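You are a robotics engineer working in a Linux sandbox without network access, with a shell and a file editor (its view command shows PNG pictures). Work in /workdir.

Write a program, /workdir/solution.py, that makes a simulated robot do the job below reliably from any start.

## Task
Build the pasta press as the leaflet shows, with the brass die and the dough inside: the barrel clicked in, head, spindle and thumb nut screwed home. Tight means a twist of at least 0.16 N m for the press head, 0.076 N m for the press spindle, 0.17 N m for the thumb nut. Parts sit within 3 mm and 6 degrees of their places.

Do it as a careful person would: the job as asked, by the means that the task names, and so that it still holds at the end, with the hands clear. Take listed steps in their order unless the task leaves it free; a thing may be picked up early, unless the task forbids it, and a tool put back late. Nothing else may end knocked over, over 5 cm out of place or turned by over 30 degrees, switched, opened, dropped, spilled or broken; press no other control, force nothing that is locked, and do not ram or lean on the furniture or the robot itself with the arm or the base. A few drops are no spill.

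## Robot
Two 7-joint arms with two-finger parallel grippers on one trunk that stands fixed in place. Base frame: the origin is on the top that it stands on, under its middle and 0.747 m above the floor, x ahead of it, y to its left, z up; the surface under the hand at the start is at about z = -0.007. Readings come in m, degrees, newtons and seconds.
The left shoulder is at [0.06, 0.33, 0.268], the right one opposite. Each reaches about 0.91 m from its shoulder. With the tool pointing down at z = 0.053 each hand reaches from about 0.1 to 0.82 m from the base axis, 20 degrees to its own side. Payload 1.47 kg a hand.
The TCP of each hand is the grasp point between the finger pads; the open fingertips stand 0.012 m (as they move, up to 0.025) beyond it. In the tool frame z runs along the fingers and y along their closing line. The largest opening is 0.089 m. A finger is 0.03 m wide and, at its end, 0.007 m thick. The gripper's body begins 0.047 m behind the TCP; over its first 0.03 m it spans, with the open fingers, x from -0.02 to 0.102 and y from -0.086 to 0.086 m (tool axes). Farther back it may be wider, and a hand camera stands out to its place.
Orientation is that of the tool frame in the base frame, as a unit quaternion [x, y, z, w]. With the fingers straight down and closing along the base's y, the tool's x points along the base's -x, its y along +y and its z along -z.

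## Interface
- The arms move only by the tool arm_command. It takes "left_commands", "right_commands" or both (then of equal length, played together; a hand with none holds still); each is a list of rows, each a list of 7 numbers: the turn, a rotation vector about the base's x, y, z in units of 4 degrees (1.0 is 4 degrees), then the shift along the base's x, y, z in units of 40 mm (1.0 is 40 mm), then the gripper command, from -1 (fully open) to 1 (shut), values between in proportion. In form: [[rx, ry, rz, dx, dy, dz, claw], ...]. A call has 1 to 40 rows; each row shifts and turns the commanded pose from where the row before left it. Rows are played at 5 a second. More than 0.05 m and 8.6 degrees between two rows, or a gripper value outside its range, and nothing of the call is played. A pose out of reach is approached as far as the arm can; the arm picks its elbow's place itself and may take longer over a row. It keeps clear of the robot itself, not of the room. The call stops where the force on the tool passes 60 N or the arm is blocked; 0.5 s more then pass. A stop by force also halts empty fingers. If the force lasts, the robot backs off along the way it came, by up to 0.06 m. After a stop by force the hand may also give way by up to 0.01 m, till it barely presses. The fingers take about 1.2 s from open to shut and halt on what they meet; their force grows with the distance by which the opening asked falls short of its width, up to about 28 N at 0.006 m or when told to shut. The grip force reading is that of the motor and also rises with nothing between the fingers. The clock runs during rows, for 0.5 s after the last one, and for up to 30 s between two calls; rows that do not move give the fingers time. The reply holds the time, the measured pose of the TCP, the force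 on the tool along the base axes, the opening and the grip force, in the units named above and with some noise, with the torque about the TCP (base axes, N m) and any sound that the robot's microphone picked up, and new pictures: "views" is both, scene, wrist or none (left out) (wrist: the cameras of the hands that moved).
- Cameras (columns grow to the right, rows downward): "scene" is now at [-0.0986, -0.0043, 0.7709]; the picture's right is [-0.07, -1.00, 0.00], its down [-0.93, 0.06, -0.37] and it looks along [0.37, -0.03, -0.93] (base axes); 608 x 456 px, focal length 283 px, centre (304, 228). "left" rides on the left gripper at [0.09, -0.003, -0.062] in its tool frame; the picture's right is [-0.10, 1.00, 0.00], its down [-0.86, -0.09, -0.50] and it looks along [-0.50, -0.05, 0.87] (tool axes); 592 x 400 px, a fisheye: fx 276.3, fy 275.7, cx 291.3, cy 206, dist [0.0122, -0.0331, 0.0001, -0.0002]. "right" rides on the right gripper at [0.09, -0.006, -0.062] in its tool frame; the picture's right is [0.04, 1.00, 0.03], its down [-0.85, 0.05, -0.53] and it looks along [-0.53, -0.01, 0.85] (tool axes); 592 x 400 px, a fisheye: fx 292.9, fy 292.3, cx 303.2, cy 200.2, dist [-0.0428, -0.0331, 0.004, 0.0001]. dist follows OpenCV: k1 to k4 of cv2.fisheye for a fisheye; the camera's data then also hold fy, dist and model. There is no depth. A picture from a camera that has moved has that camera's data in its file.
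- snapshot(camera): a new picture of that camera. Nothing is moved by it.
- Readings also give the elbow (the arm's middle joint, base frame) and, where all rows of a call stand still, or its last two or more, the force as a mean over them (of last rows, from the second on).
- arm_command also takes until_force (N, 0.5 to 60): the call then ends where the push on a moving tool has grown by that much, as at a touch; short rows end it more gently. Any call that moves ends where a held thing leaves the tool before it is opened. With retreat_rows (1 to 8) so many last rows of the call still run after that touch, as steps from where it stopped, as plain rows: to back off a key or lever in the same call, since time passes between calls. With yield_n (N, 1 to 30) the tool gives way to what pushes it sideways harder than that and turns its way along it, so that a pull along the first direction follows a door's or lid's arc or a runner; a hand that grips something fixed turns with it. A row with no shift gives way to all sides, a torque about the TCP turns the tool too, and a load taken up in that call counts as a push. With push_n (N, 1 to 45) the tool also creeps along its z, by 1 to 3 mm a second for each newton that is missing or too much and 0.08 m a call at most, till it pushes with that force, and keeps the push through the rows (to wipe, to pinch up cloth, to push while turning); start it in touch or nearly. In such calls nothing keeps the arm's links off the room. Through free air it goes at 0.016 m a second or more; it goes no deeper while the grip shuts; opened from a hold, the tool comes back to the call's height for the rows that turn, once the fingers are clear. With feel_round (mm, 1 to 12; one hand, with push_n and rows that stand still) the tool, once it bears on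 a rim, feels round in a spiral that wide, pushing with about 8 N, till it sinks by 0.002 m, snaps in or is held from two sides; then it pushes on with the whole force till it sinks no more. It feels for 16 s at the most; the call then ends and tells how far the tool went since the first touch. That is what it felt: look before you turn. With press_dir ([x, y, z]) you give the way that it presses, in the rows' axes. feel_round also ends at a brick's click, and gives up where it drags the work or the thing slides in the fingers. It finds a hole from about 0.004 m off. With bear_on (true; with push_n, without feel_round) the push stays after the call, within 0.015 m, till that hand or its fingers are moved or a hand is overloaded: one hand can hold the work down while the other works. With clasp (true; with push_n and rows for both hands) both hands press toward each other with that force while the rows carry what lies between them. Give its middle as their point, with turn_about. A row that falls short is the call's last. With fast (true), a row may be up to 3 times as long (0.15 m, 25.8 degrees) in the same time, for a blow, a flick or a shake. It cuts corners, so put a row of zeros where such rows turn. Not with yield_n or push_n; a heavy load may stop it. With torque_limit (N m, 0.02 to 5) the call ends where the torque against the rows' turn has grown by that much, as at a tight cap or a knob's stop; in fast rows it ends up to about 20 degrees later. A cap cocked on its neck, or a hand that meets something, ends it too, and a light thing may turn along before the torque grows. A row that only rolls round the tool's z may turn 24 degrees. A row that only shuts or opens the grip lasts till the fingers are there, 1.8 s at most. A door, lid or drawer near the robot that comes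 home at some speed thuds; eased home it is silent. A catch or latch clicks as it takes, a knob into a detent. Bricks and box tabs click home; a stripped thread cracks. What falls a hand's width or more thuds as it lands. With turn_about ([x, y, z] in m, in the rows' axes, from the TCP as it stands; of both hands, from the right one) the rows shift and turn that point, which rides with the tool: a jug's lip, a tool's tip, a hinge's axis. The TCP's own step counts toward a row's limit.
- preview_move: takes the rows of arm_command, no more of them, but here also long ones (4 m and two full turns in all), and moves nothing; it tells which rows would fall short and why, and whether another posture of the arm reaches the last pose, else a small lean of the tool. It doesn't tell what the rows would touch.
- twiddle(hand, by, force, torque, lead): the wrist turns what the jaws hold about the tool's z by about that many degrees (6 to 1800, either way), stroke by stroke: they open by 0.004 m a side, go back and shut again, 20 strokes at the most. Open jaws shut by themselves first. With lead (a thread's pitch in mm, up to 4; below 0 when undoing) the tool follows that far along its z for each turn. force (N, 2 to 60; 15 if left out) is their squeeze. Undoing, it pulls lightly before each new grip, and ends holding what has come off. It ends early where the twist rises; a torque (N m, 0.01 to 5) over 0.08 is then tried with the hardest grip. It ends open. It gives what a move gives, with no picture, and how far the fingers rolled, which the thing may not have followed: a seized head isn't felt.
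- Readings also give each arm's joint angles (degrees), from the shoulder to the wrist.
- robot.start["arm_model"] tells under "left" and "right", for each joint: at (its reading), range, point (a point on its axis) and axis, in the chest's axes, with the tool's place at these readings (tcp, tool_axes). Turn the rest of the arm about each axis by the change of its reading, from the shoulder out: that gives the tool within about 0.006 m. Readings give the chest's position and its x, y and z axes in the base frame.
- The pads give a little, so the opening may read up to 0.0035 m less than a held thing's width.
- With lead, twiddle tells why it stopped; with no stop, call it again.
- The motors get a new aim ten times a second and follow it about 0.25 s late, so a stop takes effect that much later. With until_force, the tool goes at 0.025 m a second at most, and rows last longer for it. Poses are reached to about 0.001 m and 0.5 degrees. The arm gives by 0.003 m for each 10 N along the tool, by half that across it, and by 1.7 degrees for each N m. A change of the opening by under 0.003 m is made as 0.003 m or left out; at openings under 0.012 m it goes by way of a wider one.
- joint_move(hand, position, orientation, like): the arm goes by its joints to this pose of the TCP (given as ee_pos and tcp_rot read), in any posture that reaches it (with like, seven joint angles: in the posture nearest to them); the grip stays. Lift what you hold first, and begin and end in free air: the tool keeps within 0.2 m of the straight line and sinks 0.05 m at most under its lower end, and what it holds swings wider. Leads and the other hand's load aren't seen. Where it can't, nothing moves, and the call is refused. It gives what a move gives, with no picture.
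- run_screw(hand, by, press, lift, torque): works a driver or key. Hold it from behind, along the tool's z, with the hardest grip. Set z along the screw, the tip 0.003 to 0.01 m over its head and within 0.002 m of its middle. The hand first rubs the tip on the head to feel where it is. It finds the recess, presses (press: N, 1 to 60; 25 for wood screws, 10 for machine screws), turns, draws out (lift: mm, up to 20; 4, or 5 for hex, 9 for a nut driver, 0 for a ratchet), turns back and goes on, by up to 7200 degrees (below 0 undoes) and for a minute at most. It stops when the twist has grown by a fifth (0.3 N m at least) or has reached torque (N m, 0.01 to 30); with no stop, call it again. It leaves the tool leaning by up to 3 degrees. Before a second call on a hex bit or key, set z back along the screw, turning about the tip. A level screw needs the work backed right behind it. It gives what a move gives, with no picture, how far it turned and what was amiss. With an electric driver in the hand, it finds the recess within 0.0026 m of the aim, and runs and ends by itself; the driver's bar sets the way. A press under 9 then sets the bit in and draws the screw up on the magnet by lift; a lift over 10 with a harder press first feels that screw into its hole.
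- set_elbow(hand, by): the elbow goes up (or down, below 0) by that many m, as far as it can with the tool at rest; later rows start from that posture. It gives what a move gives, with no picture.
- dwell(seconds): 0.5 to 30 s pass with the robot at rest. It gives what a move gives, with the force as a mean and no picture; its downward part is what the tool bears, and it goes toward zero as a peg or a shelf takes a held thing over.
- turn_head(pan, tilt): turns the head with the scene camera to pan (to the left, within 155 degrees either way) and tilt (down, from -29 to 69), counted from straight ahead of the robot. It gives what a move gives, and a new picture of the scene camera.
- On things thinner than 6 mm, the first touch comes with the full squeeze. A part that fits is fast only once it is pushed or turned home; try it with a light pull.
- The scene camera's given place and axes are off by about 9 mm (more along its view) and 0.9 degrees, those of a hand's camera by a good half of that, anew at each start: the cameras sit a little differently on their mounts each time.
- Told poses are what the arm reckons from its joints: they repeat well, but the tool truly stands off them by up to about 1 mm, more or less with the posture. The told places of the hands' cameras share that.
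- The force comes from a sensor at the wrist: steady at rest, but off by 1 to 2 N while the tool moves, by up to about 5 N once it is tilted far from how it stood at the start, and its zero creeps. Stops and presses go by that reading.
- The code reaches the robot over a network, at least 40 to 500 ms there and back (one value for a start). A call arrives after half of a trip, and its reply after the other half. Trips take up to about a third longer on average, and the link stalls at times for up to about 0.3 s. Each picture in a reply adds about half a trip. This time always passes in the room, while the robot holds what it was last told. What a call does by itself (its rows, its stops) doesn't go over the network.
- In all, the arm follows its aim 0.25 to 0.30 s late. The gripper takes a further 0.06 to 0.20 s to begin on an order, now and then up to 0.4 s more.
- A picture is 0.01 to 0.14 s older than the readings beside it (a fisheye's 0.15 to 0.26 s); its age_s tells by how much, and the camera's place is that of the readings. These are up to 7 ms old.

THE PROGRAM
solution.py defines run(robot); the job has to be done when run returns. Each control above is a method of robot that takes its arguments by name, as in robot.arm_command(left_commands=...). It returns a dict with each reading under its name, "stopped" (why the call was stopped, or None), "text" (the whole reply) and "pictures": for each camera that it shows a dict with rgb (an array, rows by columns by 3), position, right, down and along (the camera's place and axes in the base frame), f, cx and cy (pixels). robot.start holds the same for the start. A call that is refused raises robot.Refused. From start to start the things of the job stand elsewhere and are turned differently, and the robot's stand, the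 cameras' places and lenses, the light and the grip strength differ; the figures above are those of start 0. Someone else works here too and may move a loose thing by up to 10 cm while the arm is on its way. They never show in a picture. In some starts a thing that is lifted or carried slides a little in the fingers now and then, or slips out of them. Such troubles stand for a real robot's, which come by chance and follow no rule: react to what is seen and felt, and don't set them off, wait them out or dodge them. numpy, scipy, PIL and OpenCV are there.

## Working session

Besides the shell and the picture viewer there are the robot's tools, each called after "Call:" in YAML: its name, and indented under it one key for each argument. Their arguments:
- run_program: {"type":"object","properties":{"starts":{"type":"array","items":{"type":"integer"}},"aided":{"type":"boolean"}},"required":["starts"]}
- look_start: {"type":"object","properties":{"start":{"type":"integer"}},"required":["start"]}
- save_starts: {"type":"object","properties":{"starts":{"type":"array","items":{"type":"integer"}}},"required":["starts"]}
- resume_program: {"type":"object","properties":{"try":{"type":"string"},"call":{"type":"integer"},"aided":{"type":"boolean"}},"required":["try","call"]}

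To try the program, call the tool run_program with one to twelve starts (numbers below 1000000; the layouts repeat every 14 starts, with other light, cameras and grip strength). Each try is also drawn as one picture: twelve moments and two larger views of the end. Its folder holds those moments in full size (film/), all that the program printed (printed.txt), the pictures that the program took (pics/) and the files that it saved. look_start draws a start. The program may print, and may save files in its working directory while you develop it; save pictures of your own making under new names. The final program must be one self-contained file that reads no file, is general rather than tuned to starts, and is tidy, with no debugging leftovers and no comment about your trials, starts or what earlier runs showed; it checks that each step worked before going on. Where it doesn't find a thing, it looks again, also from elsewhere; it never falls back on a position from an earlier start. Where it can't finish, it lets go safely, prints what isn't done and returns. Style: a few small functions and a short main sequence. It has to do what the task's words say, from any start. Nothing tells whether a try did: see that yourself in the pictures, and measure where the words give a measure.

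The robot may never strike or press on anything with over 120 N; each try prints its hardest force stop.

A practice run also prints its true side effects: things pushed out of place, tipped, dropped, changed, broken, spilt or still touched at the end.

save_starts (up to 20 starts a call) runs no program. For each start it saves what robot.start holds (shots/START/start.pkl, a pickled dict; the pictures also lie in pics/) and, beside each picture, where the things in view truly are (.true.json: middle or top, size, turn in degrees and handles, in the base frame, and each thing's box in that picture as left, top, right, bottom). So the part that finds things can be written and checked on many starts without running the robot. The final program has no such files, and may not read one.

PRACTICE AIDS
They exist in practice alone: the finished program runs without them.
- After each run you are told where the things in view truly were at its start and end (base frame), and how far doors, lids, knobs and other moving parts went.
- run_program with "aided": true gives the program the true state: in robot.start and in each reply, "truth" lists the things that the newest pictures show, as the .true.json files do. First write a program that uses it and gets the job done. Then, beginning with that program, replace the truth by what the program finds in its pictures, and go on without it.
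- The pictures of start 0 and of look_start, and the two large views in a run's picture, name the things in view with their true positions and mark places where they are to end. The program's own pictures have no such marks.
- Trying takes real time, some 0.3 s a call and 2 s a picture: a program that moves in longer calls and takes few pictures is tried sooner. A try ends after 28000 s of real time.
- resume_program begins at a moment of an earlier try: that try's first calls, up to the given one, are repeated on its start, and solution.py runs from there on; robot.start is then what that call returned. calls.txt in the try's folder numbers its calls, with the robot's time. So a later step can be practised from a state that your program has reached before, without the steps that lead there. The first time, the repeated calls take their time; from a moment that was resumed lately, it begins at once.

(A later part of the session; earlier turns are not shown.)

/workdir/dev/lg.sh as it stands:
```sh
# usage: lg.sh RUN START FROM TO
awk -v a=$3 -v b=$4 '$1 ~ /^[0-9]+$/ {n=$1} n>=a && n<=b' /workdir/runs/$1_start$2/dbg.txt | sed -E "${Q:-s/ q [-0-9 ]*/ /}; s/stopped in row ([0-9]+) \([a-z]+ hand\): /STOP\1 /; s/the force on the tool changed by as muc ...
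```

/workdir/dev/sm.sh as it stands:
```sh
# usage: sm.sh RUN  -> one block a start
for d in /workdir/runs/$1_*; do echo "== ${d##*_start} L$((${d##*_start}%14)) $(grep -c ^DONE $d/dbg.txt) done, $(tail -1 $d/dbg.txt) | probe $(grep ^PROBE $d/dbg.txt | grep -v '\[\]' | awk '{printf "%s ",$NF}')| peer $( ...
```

Call:
run_program:
  starts: [4004,4005,4006,4007,4008,4009,4010,4011,4013,4015,4016,4017]
  aided: true

```text
start 4004: the program ran to its end; ended at 2250 s after 885 calls; force stops 0; side effects: none; picture: runs/049_start4004/film.png
truly, at the start (base frame, m): brass die middle [0.109, 0.192, 0.002], turned -119.0 degrees; pasta dough middle [0.329, 0.203, 0.011], turned -66.0 degrees; press piston middle [0.27, 0.114, 0.004], turned -62.0 degrees; press crank middle [0.053, -0.2, 0.017], turned -90.0 degrees; press barrel middle [0.322, 0.007, 0.039], turned -89.0 degrees; press head middle [0.159, -0.15, 0.008], turned -77.0 degrees; press spindle middle [0.285, -0.176, 0.052], turned -122.0 degrees; thumb nut middle [0.188, -0.299, 0.001], turned -53.0 degrees; pasta press leaflet middle [0.5, -0.026, 0.125], turned -97.0 degrees; spindle block middle [0.285, -0.176, 0.01], turned -122.0 degrees; dowel middle [0.295, 0.411, 0.016], turned 178.0 degrees; dowel middle [0.248, 0.413, 0.016], turned 178.0 degrees
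truly, at the end (base frame, m): press crank middle [0.201, 0.009, 0.263], turned 96.0 degrees; press barrel middle [0.205, -0.031, 0.126], turned -91.0 degrees; press head middle [0.205, -0.031, 0.171], turned -128.0 degrees; press spindle middle [0.205, -0.031, 0.212], turned 10.0 degrees; thumb nut middle [0.205, -0.031, 0.26], turned -106.0 degrees; dowel middle [0.295, 0.411, 0.016], turned 178.0 degrees; dowel middle [0.248, 0.413, 0.016], turned 178.0 degrees; dowel middle [0.199, 0.414, 0.016], turned -2.0 degrees; dowel rest middle [0.223, 0.413, 0.004], turned -92.0 degrees; dowel middle [0.154, 0.415, 0.016], turned 178.0 degrees; spindle block middle [0.285, -0.176, 0.01], turned -122.0 degrees; pasta press leaflet middle [0.5, -0.026, 0.125], turned -97.0 degrees
brass die: it slipped out of the fingers
brass die: it slipped out of the fingers
brass die: no hand gets there
crank: the hand met something on its way down
crank: it has to be set down and taken anew
The pasta press is built.

start 4005: the program ran to its end; ended at 1379 s after 560 calls; force stops 0; side effects: none; picture: runs/049_start4005/film.png
truly, at the start (base frame, m): brass die middle [0.426, 0.126, -0.001], turned 68.0 degrees; pasta dough middle [0.296, 0.342, 0.008], turned 45.0 degrees; press piston middle [0.431, 0.247, 0.001], turned 20.0 degrees; press crank middle [0.71, 0.399, 0.013], turned 25.0 degrees; press barrel middle [0.404, 0.327, 0.032], turned 70.0 degrees; press head middle [0.638, 0.262, 0.005], turned 68.0 degrees; press spindle middle [0.6, 0.458, 0.044], turned 17.0 degrees; thumb nut middle [0.511, 0.496, -0.001], turned 38.0 degrees; pasta press leaflet middle [0.379, 0.604, 0.121], turned 42.0 degrees; spindle block middle [0.6, 0.458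, 0.007], turned 17.0 degrees; rack head middle [0.226, -0.149, 0.003], turned 133.0 degrees
truly, at the end (base frame, m): press crank middle [0.533, 0.334, 0.233], turned -27.0 degrees; press barrel middle [0.501, 0.35, 0.11], turned 43.0 degrees; press head middle [0.501, 0.35, 0.15], turned -96.0 degrees; press spindle middle [0.501, 0.35, 0.188], turned 66.0 degrees; thumb nut middle [0.501, 0.35, 0.23], turned 65.0 degrees; rack head middle [0.226, -0.149, 0.003], turned 133.0 degrees; spindle block middle [0.6, 0.458, 0.007], turned 17.0 degrees; pasta press leaflet middle [0.379, 0.604, 0.121], turned 42.0 degrees; steel die middle [0.48, 0.18, -0.001], turned 63.0 degrees
dough: it is not where it was
The pasta press is built.

start 4006: the program ran to its end; ended at 1462 s after 576 calls; force stops 0; side effects: none; picture: runs/049_start4006/film.png
truly, at the start (base frame, m): brass die middle [0.084, 0.201, 0.0], turned -66.0 degrees; pasta dough middle [0.272, 0.149, 0.01], turned -81.0 degrees; press piston middle [0.2, 0.201, 0.002], turned -96.0 degrees; press crank middle [0.057, -0.145, 0.016], turned -97.0 degrees; press barrel middle [0.24, 0.072, 0.037], turned -75.0 degrees; press head middle [0.14, -0.166, 0.007], turned -97.0 degrees; press spindle middle [0.271, -0.179, 0.05], turned -83.0 degrees; thumb nut middle [0.13, -0.268, 0.0], turned -107.0 degrees; pasta press leaflet middle [0.486, -0.022, 0.12], turned -101.0 degrees; spindle block middle [0.271, -0.179, 0.009], turned -83.0 degrees; dowel middle [0.299, 0.414, 0.013], turned -4.0 degrees; dowel middle [0.255, 0.417, 0.013], turned -4.0 degrees; dowel middle [0.21, 0.42, 0.013], turned -4.0 degrees; dowel rest middle [0.233, 0.418, 0.002], turned -94.0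 degrees; dowel middle [0.165, 0.422, 0.013], turned -4.0 degrees
truly, at the end (base frame, m): press piston middle [0.198, -0.026, 0.147], turned -128.0 degrees; press crank middle [0.192, 0.014, 0.26], turned 99.0 degrees; press barrel middle [0.198, -0.026, 0.124], turned 86.0 degrees; press head middle [0.198, -0.026, 0.169], turned 118.0 degrees; press spindle middle [0.198, -0.026, 0.21], turned 12.0 degrees; thumb nut middle [0.198, -0.026, 0.257], turned -102.0 degrees; dowel middle [0.299, 0.414, 0.013], turned -4.0 degrees; dowel middle [0.255, 0.417, 0.013], turned -4.0 degrees; dowel middle [0.21, 0.42, 0.013], turned -4.0 degrees; dowel rest middle [0.233, 0.418, 0.002], turned -94.0 degrees; dowel middle [0.165, 0.422, 0.013], turned -4.0 degrees; spindle block middle [0.271, -0.179, 0.009], turned -83.0 degrees; pasta press leaflet middle [0.486, -0.022, 0.12], turned -101.0 degrees; rack knob middle [0.179, 0.577, 0.01], turned -94.0 degrees; steel die middle [0.098, 0.111, 0.0], turned -74.0 degrees
The pasta press is built.

start 4007: the program ran to its end; ended at 1984 s after 908 calls; force stops 0; side effects: pp nut on the floor; picture: runs/049_start4007/film.png
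truly, at the start (base frame, m): brass die middle [0.112, 0.221, 0.008], turned -66.0 degrees; pasta dough middle [0.348, 0.178, 0.017], turned -124.0 degrees; press piston middle [0.188, 0.217, 0.01], turned -115.0 degrees; press crank middle [0.049, -0.202, 0.022], turned -73.0 degrees; press barrel middle [0.213, 0.089, 0.042], turned -38.0 degrees; press head middle [0.144, -0.17, 0.014], turned -82.0 degrees; press spindle middle [0.253, -0.141, 0.055], turned -105.0 degrees; thumb nut middle [0.225, -0.271, 0.007], turned -66.0 degrees; pasta press leaflet middle [0.431, -0.152, 0.125], turned -88.0 degrees; dowel middle [0.29, 0.421, 0.023], turned 177.0 degrees; dowel middle [0.242, 0.424, 0.023], turned 177.0 degrees; dowel middle [0.193, 0.426, 0.023], turned 177.0 degrees; dowel rest middle [0.216, 0.425, 0.011], turned -93.0 degrees; drying rack leaflet middle [0.515, 0.704, 0.125], turned -93.0 degrees; mill paddle middle [0.233, -0.457, 0.045], turned -63.0 degrees; dowel middle [0.141, 0.429, 0.023], turned -3.0 degrees
truly, at the end (base frame, m): press crank middle [0.193, -0.059, 0.25], turned -81.0 degrees; press barrel middle [0.187, -0.019, 0.124], turned -93.0 degrees; press head middle [0.187, -0.019, 0.167], turned -79.0 degrees; press spindle middle [0.187, -0.019, 0.206], turned -171.0 degrees; thumb nut middle [-0.379, 0.445, -0.733], turned 122.0 degrees; pasta press leaflet middle [0.431, -0.152, 0.125], turned -88.0 degrees; mill paddle middle [0.233, -0.457, 0.045], turned -63.0 degrees; spindle block middle [0.253, -0.141, 0.016], turned -105.0 degrees; steel die middle [0.084, 0.117, 0.008], turned -73.0 degrees; sieve disk middle [0.092, -0.465, 0.012], turned -93.0 degrees
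piston: it is not where it was
piston: it slipped out of the fingers
thumb nut: it slipped out of the fingers
thumb nut: it has to be set down and taken anew
thumb nut: the fingers did not take it
thumb nut: the fingers did not take it
Stopped, as the thumb nut could not be fitted. Not fitted: thumb nut

start 4008: the program ran to its end; ended at 2027 s after 735 calls; force stops 0; side effects: none; picture: runs/049_start4008/film.png
truly, at the start (base frame, m): brass die middle [0.231, 0.067, -0.002], turned -105.0 degrees; pasta dough middle [0.312, 0.098, 0.006], turned -121.0 degrees; press piston middle [0.187, 0.231, -0.001], turned -68.0 degrees; press crank middle [0.075, -0.216, 0.011], turned -62.0 degrees; press barrel middle [0.118, 0.014, 0.03], turned -71.0 degrees; press head middle [0.17, -0.175, 0.003], turned -120.0 degrees; press spindle middle [0.263, -0.205, 0.041], turned -119.0 degrees; thumb nut middle [0.078, -0.135, -0.003], turned -117.0 degrees; pasta press leaflet middle [0.445, -0.149, 0.126], turned -97.0 degrees; spindle block middle [0.263, -0.205, 0.005], turned -119.0 degrees; dowel middle [0.3, 0.411, 0.011], turned -4.0 degrees; dowel middle [0.256, 0.414, 0.011], turned -4.0 degrees; dowel rest middle [0.235, 0.415, 0.0], turned -94.0 degrees; dowel middle [0.212, 0.417, 0.011], turned -4.0 degrees; mill paddle middle [0.243, -0.467, 0.037], turned -64.0 degrees; dowel middle [0.168, 0.42, 0.011], turned -4.0 degrees
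truly, at the end (base frame, m): press piston middle [0.203, -0.029, 0.126], turned -84.0 degrees; press crank middle [0.211, -0.063, 0.226], turned -77.0 degrees; press barrel middle [0.203, -0.029, 0.106], turned 86.0 degrees; press head middle [0.203, -0.029, 0.146], turned 137.0 degrees; press spindle middle [0.203, -0.029, 0.182], turned -165.0 degrees; thumb nut middle [0.203, -0.029, 0.223], turned -174.0 degrees; dowel middle [0.3, 0.411, 0.011], turned -4.0 degrees; dowel middle [0.256, 0.414, 0.011], turned -4.0 degrees; dowel middle [0.212, 0.417, 0.011], turned -4.0 degrees; dowel rest middle [0.235, 0.415, 0.0], turned -94.0 degrees; dowel middle [0.168, 0.42, 0.011], turned -4.0 degrees; pasta press leaflet middle [0.445, -0.149, 0.126], turned -97.0 degrees; rack knob middle [0.181, 0.574, 0.008], turned -94.0 degrees; spindle block middle [0.263, -0.205, 0.005], turned -119.0 degrees
barrel: it slipped out of the fingers
barrel: no hand gets there
barrel: it has to be set down and taken anew
The pasta press is built.

start 4009: the program ran to its end; ended at 1399 s after 518 calls; force stops 0; side effects: none; picture: runs/049_start4009/film.png
truly, at the start (base frame, m): brass die middle [0.465, 0.124, -0.001], turned 56.0 degrees; pasta dough middle [0.229, 0.347, 0.008], turned 25.0 degrees; press piston middle [0.334, 0.263, 0.001], turned 33.0 degrees; press crank middle [0.624, 0.312, 0.014], turned 82.0 degrees; press barrel middle [0.369, 0.428, 0.035], turned 64.0 degrees; press head middle [0.593, 0.473, 0.005], turned 47.0 degrees; press spindle middle [0.556, 0.563, 0.048], turned 40.0 degrees; thumb nut middle [0.64, 0.589, -0.002], turned 52.0 degrees; pasta press leaflet middle [0.294, 0.642, 0.127], turned 47.0 degrees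; steel die middle [0.486, 0.223, -0.001], turned 68.0 degrees; spindle block middle [0.556, 0.563, 0.007], turned 40.0 degrees
truly, at the end (base frame, m): press crank middle [0.526, 0.413, 0.256], turned 31.0 degrees; press barrel middle [0.492, 0.392, 0.121], turned 48.0 degrees; press head middle [0.492, 0.392, 0.166], turned -17.0 degrees; press spindle middle [0.492, 0.393, 0.207], turned 123.0 degrees; thumb nut middle [0.492, 0.393, 0.253], turned -27.0 degrees; rack head middle [0.263, -0.128, 0.003], turned 138.0 degrees; spindle block middle [0.556, 0.563, 0.007], turned 40.0 degrees; steel die middle [0.486, 0.223, -0.001], turned 68.0 degrees
The pasta press is built.

start 4010: the program ran to its end; ended at 1748 s after 680 calls; force stops 0; side effects: none; picture: runs/049_start4010/film.png
truly, at the start (base frame, m): brass die middle [0.037, -0.125, -0.001], turned -64.0 degrees; pasta dough middle [0.227, -0.145, 0.008], turned -83.0 degrees; press piston middle [0.124, -0.107, 0.001], turned -115.0 degrees; press crank middle [0.105, -0.57, 0.014], turned -64.0 degrees; press barrel middle [0.169, -0.229, 0.035], turned -57.0 degrees; press head middle [0.164, -0.456, 0.005], turned -107.0 degrees; press spindle middle [0.258, -0.459, 0.048], turned -103.0 degrees; thumb nut middle [0.283, -0.559, -0.002], turned -79.0 degrees; sieve disk middle [0.178, -0.81, 0.002], turned -84.0 degrees; mill paddle middle [0.316, -0.78, 0.037], turned -54.0 degrees; cross bar middle [0.082, -0.982, 0.0], turned 6.0 degrees; dowel middle [0.222, 0.095, 0.013], turned 6.0 degrees; dowel middle [0.174, 0.09, 0.013], turned 6.0 degrees; blue crock middle [0.279, -0.99, 0.038], turned -84.0 degrees; dowel middle [0.127, 0.085, 0.013], turned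 6.0 degrees; spindle block middle [0.258, -0.459, 0.007], turned -103.0 degrees
truly, at the end (base frame, m): brass die middle [0.196, -0.355, 0.088], turned 142.0 degrees; pasta dough middle [0.195, -0.356, 0.114], turned -134.0 degrees; press piston middle [0.197, -0.356, 0.143], turned -175.0 degrees; press crank middle [0.233, -0.343, 0.255], turned 18.0 degrees; press barrel middle [0.196, -0.355, 0.12], turned -84.0 degrees; press head middle [0.196, -0.355, 0.164], turned -100.0 degrees; press spindle middle [0.196, -0.355, 0.205], turned 111.0 degrees; thumb nut middle [0.196, -0.355, 0.251], turned -117.0 degrees; drying rack leaflet middle [0.4, 0.413, 0.12], turned -84.0 degrees; dowel middle [0.222, 0.095, 0.013], turned 6.0 degrees; spindle block middle [0.258, -0.459, 0.007], turned -103.0 degrees; rack knob middle [0.07, 0.234, 0.01], turned -84.0 degrees; pasta press leaflet middle [0.466, -0.331, 0.12], turned -94.0 degrees; dowel middle [0.174, 0.09, 0.013], turned 6.0 degrees; steel die middle [0.073, -0.239, -0.001], turned -64.0 degrees
piston: it is not where it was
spindle: it did not screw home
The pasta press is built.

start 4011: the program ran to its end; ended at 1523 s after 628 calls; force stops 0; side effects: none; picture: runs/049_start4011/film.png
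truly, at the start (base frame, m): brass die middle [0.064, 0.191, 0.006], turned -107.0 degrees; pasta dough middle [0.304, 0.184, 0.015], turned -104.0 degrees; press piston middle [0.182, 0.203, 0.008], turned -74.0 degrees; press crank middle [0.012, -0.116, 0.021], turned -76.0 degrees; press barrel middle [0.224, 0.068, 0.042], turned -79.0 degrees; press head middle [0.152, -0.168, 0.012], turned -85.0 degrees; press spindle middle [0.291, -0.196, 0.055], turned -84.0 degrees; thumb nut middle [0.212, -0.234, 0.005], turned -94.0 degrees; pasta press leaflet middle [0.481, 0.017, 0.126], turned -92.0 degrees; dowel middle [0.274, 0.423, 0.019], turned -179.0 degrees; spindle block middle [0.291, -0.196, 0.014], turned -84.0 degrees; dowel middle [0.23, 0.422, 0.019], turned -179.0 degrees; dowel middle [0.183, 0.421, 0.019], turned 1.0 degrees; dowel rest middle [0.206, 0.422, 0.008], turned -89.0 degrees; dowel middle [0.14, 0.421, 0.019], turned -179.0 degrees; steel die middle [0.095, 0.105, 0.006], turned -69.0 degrees
truly, at the end (base frame, m): press piston middle [0.206, -0.023, 0.152], turned -104.0 degrees; press crank middle [0.234, 0.004, 0.263], turned 43.0 degrees; press barrel middle [0.206, -0.023, 0.128], turned 91.0 degrees; press head middle [0.206, -0.023, 0.173], turned -123.0 degrees; press spindle middle [0.206, -0.023, 0.213], turned 45.0 degrees; thumb nut middle [0.206, -0.023, 0.26], turned 112.0 degrees; dowel middle [0.274, 0.423, 0.019], turned -179.0 degrees; dowel middle [0.23, 0.422, 0.019], turned -179.0 degrees; dowel middle [0.183, 0.421, 0.019], turned 1.0 degrees; dowel rest middle [0.206, 0.422, 0.008], turned -89.0 degrees; dowel middle [0.14, 0.421, 0.019], turned -179.0 degrees; pasta press leaflet middle [0.481, 0.017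, 0.126], turned -92.0 degrees; steel die middle [0.095, 0.105, 0.006], turned -69.0 degrees; spindle block middle [0.29, -0.196, 0.014], turned -84.0 degrees
crank: it has to be set down and taken anew
The pasta press is built.

start 4013: the program ran to its end; ended at 1438 s after 569 calls; force stops 0; side effects: none; picture: runs/049_start4013/film.png
truly, at the start (base frame, m): brass die middle [0.06, 0.193, 0.005], turned -76.0 degrees; pasta dough middle [0.227, 0.108, 0.014], turned -94.0 degrees; press piston middle [0.167, 0.13, 0.007], turned -127.0 degrees; press crank middle [0.117, -0.186, 0.02], turned -92.0 degrees; press barrel middle [0.101, 0.028, 0.04], turned -78.0 degrees; press head middle [0.092, -0.071, 0.011], turned -77.0 degrees; press spindle middle [0.256, -0.161, 0.053], turned -64.0 degrees; thumb nut middle [0.171, -0.273, 0.004], turned -81.0 degrees; pasta press leaflet middle [0.454, -0.008, 0.139], turned -86.0 degrees; spindle block middle [0.256, -0.161, 0.013], turned -64.0 degrees; dowel middle [0.281, 0.433, 0.018], turned 180.0 degrees; dowel middle [0.236, 0.433, 0.018], turned 180.0 degrees; dowel middle [0.192, 0.433, 0.018], turned 180.0 degrees; dowel rest middle [0.213, 0.433, 0.007], turned -90.0 degrees; dowel middle [0.147, 0.433, 0.018], turned 180.0 degrees; steel die middle [0.097, 0.119, 0.005], turned -70.0 degrees
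truly, at the end (base frame, m): press piston middle [0.206, -0.012, 0.147], turned -178.0 degrees; press crank middle [0.2, -0.05, 0.257], turned -99.0 degrees; press barrel middle [0.206, -0.012, 0.125], turned -90.0 degrees; press head middle [0.206, -0.012, 0.168], turned 113.0 degrees; press spindle middle [0.206, -0.012, 0.208], turned 84.0 degrees; thumb nut middle [0.206, -0.012, 0.254], turned -109.0 degrees; dowel middle [0.281, 0.433, 0.018], turned 180.0 degrees; dowel middle [0.236, 0.433, 0.018], turned 180.0 degrees; dowel middle [0.192, 0.433, 0.018], turned 180.0 degrees; dowel rest middle [0.213, 0.433, 0.007], turned -90.0 degrees; dowel middle [0.147, 0.433, 0.018], turned 180.0 degrees; pasta press leaflet middle [0.454, -0.008, 0.139], turned -86.0 degrees; spindle block middle [0.256, -0.161, 0.013], turned -64.0 degrees; steel die middle [0.097, 0.119, 0.005], turned -70.0 degrees
The pasta press is built.

start 4015: the program ran to its end; ended at 1537 s after 630 calls; force stops 1, the hardest at 62 N; side effects: none; picture: runs/049_start4015/film.png
truly, at the start (base frame, m): brass die middle [0.023, 0.209, 0.003], turned -121.0 degrees; pasta dough middle [0.206, 0.1, 0.012], turned -114.0 degrees; press piston middle [0.256, 0.238, 0.005], turned -71.0 degrees; press crank middle [0.071, -0.135, 0.018], turned -88.0 degrees; press barrel middle [0.322, 0.034, 0.038], turned -24.0 degrees; press head middle [0.135, -0.008, 0.009], turned -85.0 degrees; press spindle middle [0.185, -0.147, 0.05], turned -62.0 degrees; thumb nut middle [0.326, -0.18, 0.003], turned -111.0 degrees; dowel middle [0.259, 0.445, 0.017], turned -177.0 degrees; pasta press leaflet middle [0.476, 0.081, 0.125], turned -88.0 degrees; dowel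 middle [0.213, 0.442, 0.017], turned -177.0 degrees; dowel rest middle [0.189, 0.441, 0.006], turned -87.0 degrees; dowel middle [0.165, 0.44, 0.017], turned 3.0 degrees; dowel middle [0.121, 0.437, 0.017], turned -177.0 degrees
truly, at the end (base frame, m): press piston middle [0.207, -0.004, 0.142], turned -56.0 degrees; press crank middle [0.225, 0.03, 0.249], turned 63.0 degrees; press barrel middle [0.207, -0.004, 0.12], turned -86.0 degrees; press head middle [0.207, -0.004, 0.163], turned -76.0 degrees; press spindle middle [0.207, -0.004, 0.202], turned 65.0 degrees; thumb nut middle [0.207, -0.004, 0.246], turned -62.0 degrees; dowel middle [0.259, 0.445, 0.017], turned -177.0 degrees; dowel middle [0.213, 0.442, 0.017], turned -177.0 degrees; dowel middle [0.165, 0.44, 0.017], turned 3.0 degrees; pasta press leaflet middle [0.476, 0.081, 0.125], turned -88.0 degrees; dowel rest middle [0.189, 0.441, 0.006], turned -87.0 degrees; dowel middle [0.121, 0.437, 0.017], turned -177.0 degrees; spindle block middle [0.184, -0.147, 0.011], turned -62.0 degrees; steel die middle [0.091, 0.12, 0.003], turned -67.0 degrees
crank: it has to be set down and taken anew
The pasta press is built.

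start 4016: the program ran to its end; ended at 1428 s after 569 calls; force stops 0; side effects: none; picture: runs/049_start4016/film.png
truly, at the start (base frame, m): brass die middle [0.397, 0.121, 0.0], turned 34.0 degrees; pasta dough middle [0.317, 0.375, 0.009], turned 63.0 degrees; press piston middle [0.348, 0.309, 0.002], turned 27.0 degrees; press crank middle [0.636, 0.44, 0.015], turned 22.0 degrees; press barrel middle [0.51, 0.279, 0.036], turned 68.0 degrees; press head middle [0.554, 0.487, 0.006], turned 30.0 degrees; press spindle middle [0.515, 0.562, 0.048], turned 48.0 degrees; thumb nut middle [0.467, 0.52, -0.001], turned 53.0 degrees; pasta press leaflet middle [0.344, 0.629, 0.128], turned 41.0 degrees; spindle block middle [0.515, 0.562, 0.008], turned 48.0 degrees
truly, at the end (base frame, m): press crank middle [0.483, 0.402, 0.253], turned 22.0 degrees; press barrel middle [0.447, 0.387, 0.12], turned 47.0 degrees; press head middle [0.447, 0.387, 0.164], turned -164.0 degrees; press spindle middle [0.447, 0.387, 0.204], turned 24.0 degrees; thumb nut middle [0.448, 0.387, 0.25], turned -121.0 degrees; rack head middle [0.208, -0.129, 0.003], turned 137.0 degrees; pasta press leaflet middle [0.344, 0.629, 0.128], turned 41.0 degrees; spindle block middle [0.515, 0.562, 0.008], turned 48.0 degrees; steel die middle [0.438, 0.218, 0.0], turned 67.0 degrees
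piston: it is not where it was
The pasta press is built.

start 4017: the program ran to its end; ended at 1470 s after 546 calls; force stops 0; side effects: none; picture: runs/049_start4017/film.png
truly, at the start (base frame, m): brass die middle [0.177, -0.073, -0.001], turned -77.0 degrees; pasta dough middle [0.258, -0.152, 0.008], turned -80.0 degrees; press piston middle [0.091, -0.159, 0.001], turned -66.0 degrees; press crank middle [0.054, -0.484, 0.014], turned -89.0 degrees; press barrel middle [0.227, -0.243, 0.034], turned -55.0 degrees; press head middle [0.186, -0.507, 0.005], turned -62.0 degrees; press spindle middle [0.285, -0.456, 0.047], turned -107.0 degrees; thumb nut middle [0.156, -0.607, -0.001], turned -75.0 degrees; sieve disk middle [0.181, -0.81, 0.002], turned -84.0 degrees; dowel middle [0.225, 0.094, 0.012], turned 6.0 degrees; mill paddle middle [0.319, -0.781, 0.04], turned -54.0 degrees; cross bar middle [0.084, -0.981, 0.0], turned 6.0 degrees; dowel middle [0.183, 0.09, 0.012], turned 6.0 degrees
truly, at the end (base frame, m): brass die middle [0.204, -0.356, 0.087], turned -179.0 degrees; pasta dough middle [0.204, -0.354, 0.112], turned 132.0 degrees; press piston middle [0.204, -0.355, 0.14], turned -157.0 degrees; press crank middle [0.239, -0.341, 0.249], turned 22.0 degrees; press barrel middle [0.204, -0.355, 0.118], turned -84.0 degrees; press head middle [0.204, -0.355, 0.161], turned -50.0 degrees; press spindle middle [0.204, -0.355, 0.2], turned -67.0 degrees; thumb nut middle [0.204, -0.355, 0.246], turned -49.0 degrees; drying rack leaflet middle [0.413, 0.411, 0.135], turned -84.0 degrees; dowel middle [0.225, 0.094, 0.012], turned 6.0 degrees; rack knob middle [0.081, 0.235, 0.008], turned -84.0 degrees; spindle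 block middle [0.285, -0.456, 0.007], turned -107.0 degrees; pasta press leaflet middle [0.485, -0.391, 0.135], turned -73.0 degrees; dowel middle [0.183, 0.09, 0.012], turned 6.0 degrees; steel die middle [0.081, -0.238, -0.001], turned -64.0 degrees
head: it is not where it was
The pasta press is built.
```

```bash
cd /workdir; sh dev/sm.sh 049 | grep -v "is built" | cut -c1-175
```

```text
== 4004 L0 8 done, real 3005 cpu 882 | probe -0.0 0.2 0.2 -0.3 -0.6 -0.4 | peer -0.03 0.40 0.20 0.04 | 0.48 0.57 | rubs 0
226 convey/hop/move l t494 (161.9 52.6 201.8 h-71.8 t15.5) F -0.1 -0.4 0.1 w21.5 1.1 heard: thud stopped in row 5 (left hand): the held thing left the tool; the commanded
PRINT brass die: it slipped out of the fingers call 226
299 convey/hop/swing l t662 (151.3 30.2 113.4 h-40.9 t0.7) F -0.4 0.0 0.1 w0.0 14.9 heard: thud stopped (left hand): the held thing left the tool; the commanded pose is n
PRINT brass die: it slipped out of the fingers call 299
PRINT rub brass die (131.9 -5.0 14.0 h108.6 t15.9) by [-20.   34.6] call 366
PRINT brass die: no hand gets there call 397
PRINT crank: the hand met something on its way down call 678
PRINT crank: it has to be set down and taken anew call 747
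== 4005 L1 8 done, real 1999 cpu 269 | probe -0.4 -0.7 21.9 -0.0 -0.2 -0.1 | peer 0.02 0.30 0.17 0.04 | 0.48 0.63 | rubs 0
   held barrel (499.2 350.3 122.0 h-139.1 t0.2) TRUE 500 350 z124..205 yaw 41 tilt 0 SLID [-1.4 -0.1 -8.7] [ 0.1 -0.1 -2. ] call 115
PRINT dough: it is not where it was call 191
== 4006 L2 8 done, real 1938 cpu 211 | probe -0.7 0.3 -0.1 1.0 1.3 1.6 | peer -0.03 0.34 0.13 0.01 | 0.49 0.54 | rubs 1
== 4007 L3 7 done, real 2523 cpu 587 | probe 0.0 -0.1 -0.2 -0.6 -0.8 | peer -0.06 0.31 0.12 0.00 | 0.42 0.55 | rubs 1
PRINT piston: it is not where it was call 300
PRINT piston: it slipped out of the fingers call 366
658 convey/hop/move r t1443 (234.8 -215.8 199.6 h66.1 t15.4) F -0.4 0.0 0.0 w0.0 16.7 heard: thud stopped in row 9 (right hand): the held thing left the tool; the command
PRINT thumb nut: it slipped out of the fingers call 658
PRINT thumb nut: it has to be set down and taken anew call 728
734 convey/hop/swing r t1641 (181.0 -219.5 232.3 h134.2 t32.7) F 0.5 0.2 0.2 w0.0 22.4 heard: thud stopped (right hand): the held thing left the tool; the commanded pose 
735 let_go/grip/rest r t1642 (181.0 -219.6 232.3 h134.1 t32.6) F 0.44 0.2 0.17 w14.0 0.0 heard: thud, thud, thud
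PRINT thumb nut: the fingers did not take it call 820
PRINT thumb nut: the fingers did not take it call 905
PRINT Stopped, as the thumb nut could not be fitted. Not fitted: thumb nut call 907
== 4008 L4 8 done, real 2861 cpu 699 | probe 0.1 0.1 21.3 0.4 0.8 0.7 | peer -0.02 0.41 0.19 0.01 | 0.50 0.55 | rubs 3
172 convey/hop/move l t411 (119.0 15.7 184.9 h-21.3 t-0.3) F -0.14 0.75 -0.31 w20.7 1.1 heard: thud stopped in row 8 (left hand): the held thing left the tool; the comman
PRINT barrel: it slipped out of the fingers call 172
PRINT rub barrel (116.5 135.4 30.9 h-38.7 t15.7) by [20.  34.6] call 232
PRINT barrel: no hand gets there call 258
PRINT barrel: it has to be set down and taken anew call 277
   held head (202.8 -28.2 160.1 h26.1 t3.9) TRUE 202 -29 z158..188 yaw -94 tilt 4 SLID [-0.  -0.1 -5.5] [-0.1  3.6 -0. ] call 528
== 4009 L5 8 done, real 1847 cpu 191 | probe 0.0 -0.4 23.2 0.2 0.2 0.4 | peer 0.03 0.44 0.16 -0.01 | 0.45 0.61 | rubs 2
   held head (493.4 392.3 180.8 h-102.0 t0.2) TRUE 493 392 z180..210 yaw 168 tilt 0 SLID [ 0.4 -0.2 -4.9] [-0.1 -0.1  0. ] call 307
   held crank (559.7 432.0 270.7 h30.8 t5.1) TRUE 529 414 z270..325 yaw 31 tilt 4 SLID [-1.   0.7 -7.4] [1.  5.2 0.2] call 441
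== 4010 L6 8 done, real 2335 cpu 408 | probe 0.9 -0.9 0.5 0.8 13.9 5.8 2.6 1.5 1.5 | peer 0.00 0.39 0.19 0.05 | 0.44 0.57 | rubs 2
PRINT piston: it is not where it was call 213
PRINT spindle: it did not screw home call 455
== 4011 L7 8 done, real 2124 cpu 325 | probe -0.2 -0.4 0.3 -0.6 -0.8 -0.6 | peer 0.06 0.48 0.22 0.07 | 0.48 0.60 | rubs 0
PRINT crank: it has to be set down and taken anew call 491
== 4013 L9 8 done, real 1934 cpu 199 | probe 0.8 0.2 24.2 0.0 -0.1 0.1 | peer 0.01 0.41 0.16 0.02 | 0.47 0.51 | rubs 1
   held brass die (207.0 -10.9 182.6 h-0.3 t-5.7) TRUE 206 -11 z180..201 yaw -81 tilt 6 SLID [ 3.2  0.2 -4.5] [ 0.3 -5.7  0.1] call 229
   held thumb nut (206.5 -10.6 275.4 h59.8 t2.0) TRUE 206 -11 z275..291 yaw -20 tilt 2 SLID [ 2.7  0.2 -2.7] [0.2 2.  0.1] call 542
== 4015 L11 8 done, real 2204 cpu 300 | probe 0.1 -0.1 18.1 -0.1 -0.7 -0.6 | peer -0.02 0.42 0.18 0.01 | 0.50 0.64 | rubs 2
PRINT crank: it has to be set down and taken anew call 492
== 4016 L12 8 done, real 2016 cpu 236 | probe -0.2 0.3 25.8 0.5 0.7 0.8 | peer 0.00 0.33 0.17 0.03 | 0.49 0.59 | rubs 2
PRINT piston: it is not where it was call 235
== 4017 L13 8 done, real 1969 cpu 239 | probe -0.2 -0.3 17.7 0.8 1.4 1.3 | peer 0.02 0.37 0.21 0.05 | 0.51 0.62 | rubs 1
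PRINT head: it is not where it was call 264
   held crank (271.0 -325.5 262.3 h23.9 t5.8) TRUE 240 -339 z262..316 yaw 24 tilt 5 SLID [ 1.3 -0.  -6.6] [-0.5  5.8 -0.2] call 470
```

```bash
cd /workdir && W=170 sh dev/lg.sh 049 4007 652 659; W=170 sh dev/lg.sh 049 4007 700 736 | grep -vE "travel|rise/|inspect/lower|lower/move|creep/feel"; echo; W=170 sh dev/lg.sh 049 4004 670 682;  echo; W=230 sh dev/lg.sh 049 4010 385 570 | grep -E "enter|caught|PULL|screw|PROBE|PRINT|IDENT|holds" | grep -v "let_go\|lower/move"
```

```text
652 creep/feel r t1432 (222.2 -275.1 5.1 h66.6 t16.3) F -0.21 -0.28 0.05 w39.2 0.1 
   sight thumb nut (223.9 -271.1 -0.3 h-3.3 t0.0) TRUE 225 -271 z0..15 yaw -66 tilt 0 like 0.80
654 grip/rest r t1435 (222.3 -274.9 5.1 h66.6 t15.9) F -0.4 -0.04 0.09 w26.0 27.4 
655 fetch/move r t1437 (225.2 -267.3 38.5 h66.6 t15.9) F -0.45 -0.09 -0.37 w26.0 28.1 
   held thumb nut (226.9 -263.4 33.2 h-3.3 t0.6) TRUE 228 -263 z33..48 yaw -66 tilt 0
657 hop/swing r t1440 (234.8 -215.1 38.3 h66.1 t15.5) F -0.4 -0.2 -0.6 w26.0 27.8 
658 hop/move r t1443 (234.8 -215.8 199.6 h66.1 t15.4) F -0.4 0.0 0.0 w0.0 16.7 heard: thud STOP9 the held thing left the tool
PRINT thumb nut: it slipped out of the fingers call 658
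659 grip/rest r t1444 (234.9 -215.5 199.5 h66.1 t15.5) F -0.22 0.04 -0.04 w14.0 0.0 
IDENT thumb nut 0.59 (286.5 -223.5 13.9 h176.7 t180.0) None
711 grip/rest r t1563 (286.5 -224.5 69.3 h-120.3 t0.2) F -0.06 0.07 0.32 w38.8 0.1 
712 grip/rest l t1565 (340.6 329.8 319.5 h0.0 t0.2) F -0.6 -0.44 -0.84 w38.8 0.2 
717 reach_for/move r t1579 (277.3 -260.2 140.0 h77.1 t-48.1) F 0.56 0.34 -0.07 w38.8 0.1 
   sight thumb nut (286.5 -222.5 14.0 h176.7 t180.0) None like 0.84
   sight thumb nut (286.3 -222.7 14.3 h176.7 t180.0) None like 0.68
722 reach_for/move r t1589 (278.2 -259.9 52.8 h76.6 t-48.2) F 0.29 0.63 0.4 w38.8 0.1 
   sight thumb nut (286.4 -222.7 14.7 h176.7 t180.0) None like 0.70
725 grip/rest r t1597 (286.8 -215.7 12.1 h76.6 t-47.7) F 0.38 0.8 0.68 w26.0 28.1 
726 fetch/move r t1599 (280.9 -236.8 36.5 h76.6 t-47.7) F 0.26 0.44 -0.15 w26.0 27.9 
727 fetch/move r t1600 (282.0 -237.0 37.3 h76.6 t-47.7) F 0.35 0.61 -0.29 w26.0 27.9 
   held thumb nut (280.4 -243.8 40.0 h176.8 t-179.5) TRUE 281 -244 z25..40 yaw -153 tilt 180
   TROUBLE in enter it has to be set down and taken anew call 728 TRUE 281 -244 z25..40 yaw -153 tilt 180
PRINT thumb nut: it has to be set down and taken anew call 728
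729 hop/move r t1632 (282.1 -237.6 142.9 h76.6 t-47.8) F 0.44 1.06 0.06 w26.0 27.7 
730 hop/swing r t1634 (230.7 -277.0 142.0 h89.0 t-15.8) F 0.6 0.6 0.1 w26.0 27.7 
731 hop/move r t1636 (231.2 -277.1 217.4 h88.9 t-15.9) F -0.19 0.31 0.01 w26.0 27.9 
732 hop/swing r t1638 (233.2 -242.5 217.2 h107.0 t14.7) F -0.1 0.4 0.0 w26.0 28.0 
733 hop/move r t1639 (233.1 -242.7 232.1 h106.9 t14.4) F 0.36 0.26 0.15 w26.0 28.0 
734 hop/swing r t1641 (181.0 -219.5 232.3 h134.2 t32.7) F 0.5 0.2 0.2 w0.0 22.4 heard: thud stopped (right hand): the held thing left the tool
735 grip/rest r t1642 (181.0 -219.6 232.3 h134.1 t32.6) F 0.44 0.2 0.17 w14.0 0.0 heard: thud, thud, thud
736 let_go/move r t1644 (164.0 -202.6 270.0 h134.1 t32.6) F 0.26 0.25 0.56 w14.0 0.0 

670 reach_for/move r t1588 (48.3 -214.9 140.1 h98.7 t32.0) F -0.27 0.16 -0.92 w36.3 0.0 
   sight crank (53.2 -240.2 -6.9 h-89.5 t0.0) TRUE 53 -200 z-7..41 yaw -90 tilt 0 like 0.57
672 lower/move r t1591 (48.4 -216.6 130.0 h100.3 t32.2) F -0.2 -0.07 -0.52 w36.3 0.1 
673 lower/move r t1592 (48.6 -215.8 129.8 h100.3 t32.2) F -0.21 -0.13 -0.54 w36.3 0.2 
674 creep/feel r t1596 (48.6 -215.3 72.1 h100.6 t31.8) F -0.22 0.06 -0.41 w36.3 0.0 
   sight crank (53.4 -240.3 -6.7 h-89.7 t0.0) TRUE 53 -200 z-7..41 yaw -90 tilt 0 like 0.55
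676 reach_for/move r t1599 (48.6 -215.2 72.2 h100.6 t31.8) F -0.11 0.04 -0.25 w36.3 0.1 
677 creep/feel r t1602 (55.3 -244.5 25.3 h100.4 t32.2) F -0.2 0.0 -0.4 w36.3 0.1 right hand out of reach, approached as far as the arm can: row 13 (row 13: the arm would 
678 creep/feel r t1604 (55.3 -244.6 25.2 h100.4 t32.1) F -0.3 -0.11 -0.45 w36.3 0.1 
   TROUBLE in fetch the hand met something on its way down call 678 TRUE 53 -200 z-7..41 yaw -90 tilt 0
PRINT crank: the hand met something on its way down call 678
679 grip/rest r t1606 (55.2 -244.5 26.0 h100.4 t32.1) F -0.32 -0.12 -0.54 w50.5 0.1 
680 let_go/move r t1608 (50.9 -221.1 63.6 h100.4 t32.1) F -0.23 -0.31 -0.38 w50.5 0.0 
681 grip/rest l t1610 (340.0 330.1 320.4 h-0.2 t-0.1) F -0.19 0.0 0.27 w88.4 0.1 

385 holds_fast/feel r t921 (194.9 -354.9 229.8 h-61.0 t0.1) F 0.42 -0.15 -1.63 w26.4 28.0 
386 holds_fast/feel r t924 (194.7 -354.5 238.4 h-61.0 t0.1) F 0.5 -0.23 -1.93 w26.4 28.1 
PULL spindle False
387 enter/rest r t928 (195.7 -354.0 227.0 h-61.0 t-0.1) F 0.54 0.43 1.86 w26.4 28.4 went [0.0001, 0.0001, 0.0] STOP3 it sank and bears again, or is held from two sides
388 enter/feel r t930 (195.8 -354.1 227.0 h-61.0 t-0.1) F 0.7 -0.1 -1.5 w26.4 27.7 STOP3 force
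389 caught/feel r t931 (195.9 -353.9 227.0 h-76.9 t-0.0) F 0.49 -0.57 -0.45 w26.4 28.5 
390 caught/feel r t933 (196.2 -353.8 226.7 h-93.0 t0.2) F 1.42 0.06 -3.34 w26.4 27.9 
391 caught/feel r t934 (196.5 -354.1 226.3 h-109.0 t0.2) F 1.02 -0.22 -3.83 w26.4 27.8 
392 holds_fast/feel r t936 (196.5 -354.1 226.3 h-109.0 t0.2) F 0.75 -0.03 -6.31 w26.4 27.7 
393 holds_fast/feel r t937 (196.5 -354.1 226.3 h-109.0 t0.2) F -0.2 0.1 -4.8 w26.4 28.0 STOP3 force
PULL spindle True
405 screw_spindle/screw r t986 (198.1 -356.1 223.7 h-152.5 t-0.5) F 0.3 0.0 -0.5 w60.5 0.0 stops so far: 1 stopped: the arm was blocked (arm near the robot's body)
PROBE spindle 13.9
425 screw_spindle/screw r t1057 (198.8 -354.1 215.2 h-136.5 t-0.3) F 0.6 -0.7 0.3 w59.3 0.0 stops so far: 2 stopped: the arm was blocked (arm near the robot's body)
PROBE spindle 5.8
445 screw_spindle/screw r t1107 (198.4 -356.1 206.7 h-139.4 t-0.5) F 2.1 -1.6 -0.1 w60.5 0.0 stops so far: 3 stopped: the arm was blocked (arm near the robot's body)
PROBE spindle 2.6
PRINT spindle: it did not screw home call 455
545 screw_spindle/screw r t1368 (196.3 -355.2 227.3 h13.4 t-0.0) F 0.41 -0.18 -0.26 w40.1 0.1 stops so far: 3 fingers rolled: 73.0 strokes: 3 stopped: the twist at the wrist rose to the torque asked for
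PROBE spindle 1.5
```

```bash
cd /workdir && for r in 049_start4010 046_start3016 049_start4017; do echo $r; grep -B1 -E "^[0-9]+ [a-z_/]*screw [lr] " runs/$r/dbg.txt | grep -v "^--" | sed -E 's/ F [-0-9. ]+w/ w/; s/stopped: the twist at.*/TIGHT/; s/^([0-9]+) [a-z_\/]+/\1/' | cut -c1-190; done; grep -l "arm was blocked" runs/04*/dbg.txt; grep -h "^677 " runs/049_start4004/dbg.txt | cut -c100-420
```

```text
049_start4010
339 r t698 (196.2 -355.6 160.2 h-70.5 t0.2) w69.1 0.0 q -21 -81 7 172 7 89 50 
340 r t764 (196.2 -355.6 157.0 h-81.2 t-0.6) w70.1 0.2 q -26 -84 12 173 12 90 56  fingers rolled: 550.0 strokes: 7
341 r t824 (196.9 -355.5 154.4 h-81.7 t-1.0) w69.6 0.2 q -26 -82 13 173 12 89 57  fingers rolled: 540.0 strokes: 7
342 r t848 (196.8 -355.3 154.2 h4.7 t0.5) w68.9 0.0 q -1 -81 -6 173 -7 88 -6  fingers rolled: 86.0 strokes: 3 TIGHT
404 r t954 (196.3 -355.6 229.1 h-70.7 t-0.3) w40.3 0.1 q -12 -75 0 160 0 95 58 
405 r t986 (198.1 -356.1 223.7 h-152.5 t-0.5) w60.5 0.0 q -49 -81 18 159 19 100 109  stops so far: 1 stopped: the arm was blocked (arm near the robot's body); the commanded pose is now the m
424 r t1017 (196.3 -355.6 218.9 h-70.5 t-0.4) w40.3 0.1 q -12 -76 1 162 0 94 58  stops so far: 1
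425 r t1057 (198.8 -354.1 215.2 h-136.5 t-0.3) w59.3 0.0 q -41 -80 17 161 16 98 100  stops so far: 2 stopped: the arm was blocked (arm near the robot's body); the commanded pose is now the m
444 r t1088 (196.2 -355.6 210.1 h-70.6 t-0.5) w40.8 0.1 q -12 -77 1 164 0 93 58  stops so far: 2
445 r t1107 (198.4 -356.1 206.7 h-139.4 t-0.5) w60.5 0.0 q -39 -80 16 163 16 96 104  stops so far: 3 stopped: the arm was blocked (arm near the robot's body); the commanded pose is now the m
544 r t1344 (196.3 -355.8 229.0 h-70.3 t-0.2) w40.8 0.0 q -11 -75 0 160 0 95 58  stops so far: 3
545 r t1368 (196.3 -355.2 227.3 h13.4 t-0.0) w40.1 0.1 q 14 -78 -12 160 -12 98 -3  stops so far: 3 fingers rolled: 73.0 strokes: 3 TIGHT
666 r t1574 (196.3 -355.8 252.3 h-70.7 t-0.2) w40.8 0.0 q -12 -73 0 156 0 97 58  stops so far: 3
667 r t1640 (196.4 -355.3 249.2 h-151.4 t-0.7) w40.8 0.0 q -51 -79 18 154 17 103 107  stops so far: 3 fingers rolled: 980.0 strokes: 6
668 r t1706 (196.5 -355.3 246.4 h-132.5 t-0.2) w40.3 0.0 q -47 -79 16 155 16 102 91  stops so far: 3 fingers rolled: 880.0 strokes: 6
669 r t1730 (196.4 -355.3 246.0 h-10.1 t0.6) w40.1 0.0 q -2 -73 -4 156 -4 97 6  stops so far: 3 fingers rolled: 109.0 strokes: 3 TIGHT
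046_start3016
334 r t623 (195.8 -354.0 159.4 h-69.9 t-0.4) w69.2 0.0 q -22 -82 10 173 10 89 48 
335 r t689 (196.3 -354.6 156.5 h-81.6 t-0.2) w70.3 0.1 q -26 -83 12 173 12 89 56  fingers rolled: 550.0 strokes: 7
336 r t750 (196.3 -354.3 154.8 h-82.1 t0.3) w70.0 0.1 q -26 -83 13 173 12 89 57  fingers rolled: 540.0 strokes: 7
337 r t773 (196.0 -354.7 154.4 h6.0 t0.3) w70.0 0.1 q -1 -82 -7 173 -7 88 -7  fingers rolled: 87.0 strokes: 3 TIGHT
397 r t868 (195.5 -354.2 230.1 h-70.0 t0.0) w40.3 0.0 q -9 -75 0 160 0 95 60 
398 r t934 (196.2 -354.6 217.0 h-160.5 t1.1) w39.5 0.1 q -47 -82 17 161 18 100 119  fingers rolled: 990.0 strokes: 7
399 r t960 (196.2 -355.1 215.0 h-89.7 t1.1) w40.0 0.1 q -24 -78 6 162 7 94 67  fingers rolled: 127.0 strokes: 3 TIGHT
524 r t1158 (195.9 -354.2 253.0 h-69.9 t0.1) w40.9 0.1 q -9 -73 0 155 0 97 60 
525 r t1226 (196.1 -354.8 252.9 h-160.5 t0.2) w40.9 0.1 q -53 -80 17 154 18 104 115  fingers rolled: 990.0 strokes: 7
526 r t1291 (195.6 -355.2 253.3 h-141.2 t0.7) w40.9 0.1 q -49 -78 16 154 16 103 98  fingers rolled: 880.0 strokes: 6
527 r t1315 (195.7 -355.1 252.9 h-16.0 t0.7) w40.0 0.1 q -2 -73 -4 155 -3 98 11  fingers rolled: 93.0 strokes: 3 TIGHT
049_start4017
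355 r t766 (203.4 -355.7 155.4 h-70.0 t-0.2) w67.3 0.1 q -9 -78 0 173 0 85 60 
356 r t828 (203.4 -355.7 150.5 h-130.8 t0.5) w67.7 0.1 q -37 -83 21 173 21 90 95  fingers rolled: 960.0 strokes: 6
357 r t864 (203.6 -355.4 148.0 h24.1 t-0.6) w67.3 0.2 q 3 -81 -12 174 -12 86 -21  fingers rolled: 238.0 strokes: 4 TIGHT
412 r t963 (203.4 -355.3 223.3 h-70.1 t-0.4) w40.1 0.0 q -9 -74 0 161 0 93 60 
413 r t1030 (203.4 -355.4 208.0 h-160.5 t0.0) w38.8 0.1 q -48 -82 20 162 20 98 118  fingers rolled: 990.0 strokes: 7
414 r t1087 (203.7 -355.3 204.6 h36.5 t-0.1) w59.5 0.2 q 23 -81 -19 163 -19 96 -18  fingers rolled: 383.0 strokes: 5 TIGHT
533 r t1308 (203.0 -354.9 246.6 h-69.6 t0.6) w39.4 0.1 q -9 -72 0 156 0 95 60 
534 r t1376 (203.0 -355.5 243.4 h-160.5 t0.4) w38.4 0.0 q -52 -79 19 155 19 102 115  fingers rolled: 990.0 strokes: 7
535 r t1449 (203.6 -354.8 240.5 h-81.2 t1.0) w38.8 0.1 q -25 -74 6 158 7 95 58  fingers rolled: 830.0 strokes: 7 TIGHT
runs/042_start1000/dbg.txt
runs/044_start200/dbg.txt
runs/044_start201/dbg.txt
runs/044_start202/dbg.txt
runs/044_start206/dbg.txt
runs/045_start2008/dbg.txt
runs/046_start3023/dbg.txt
runs/049_start4010/dbg.txt
 5 174 0 61 -3  right hand out of reach, approached as far as the arm can: row 13 (row 13: the arm would meet the robot's body; short by 0.005 m and 0.0 degrees)
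```

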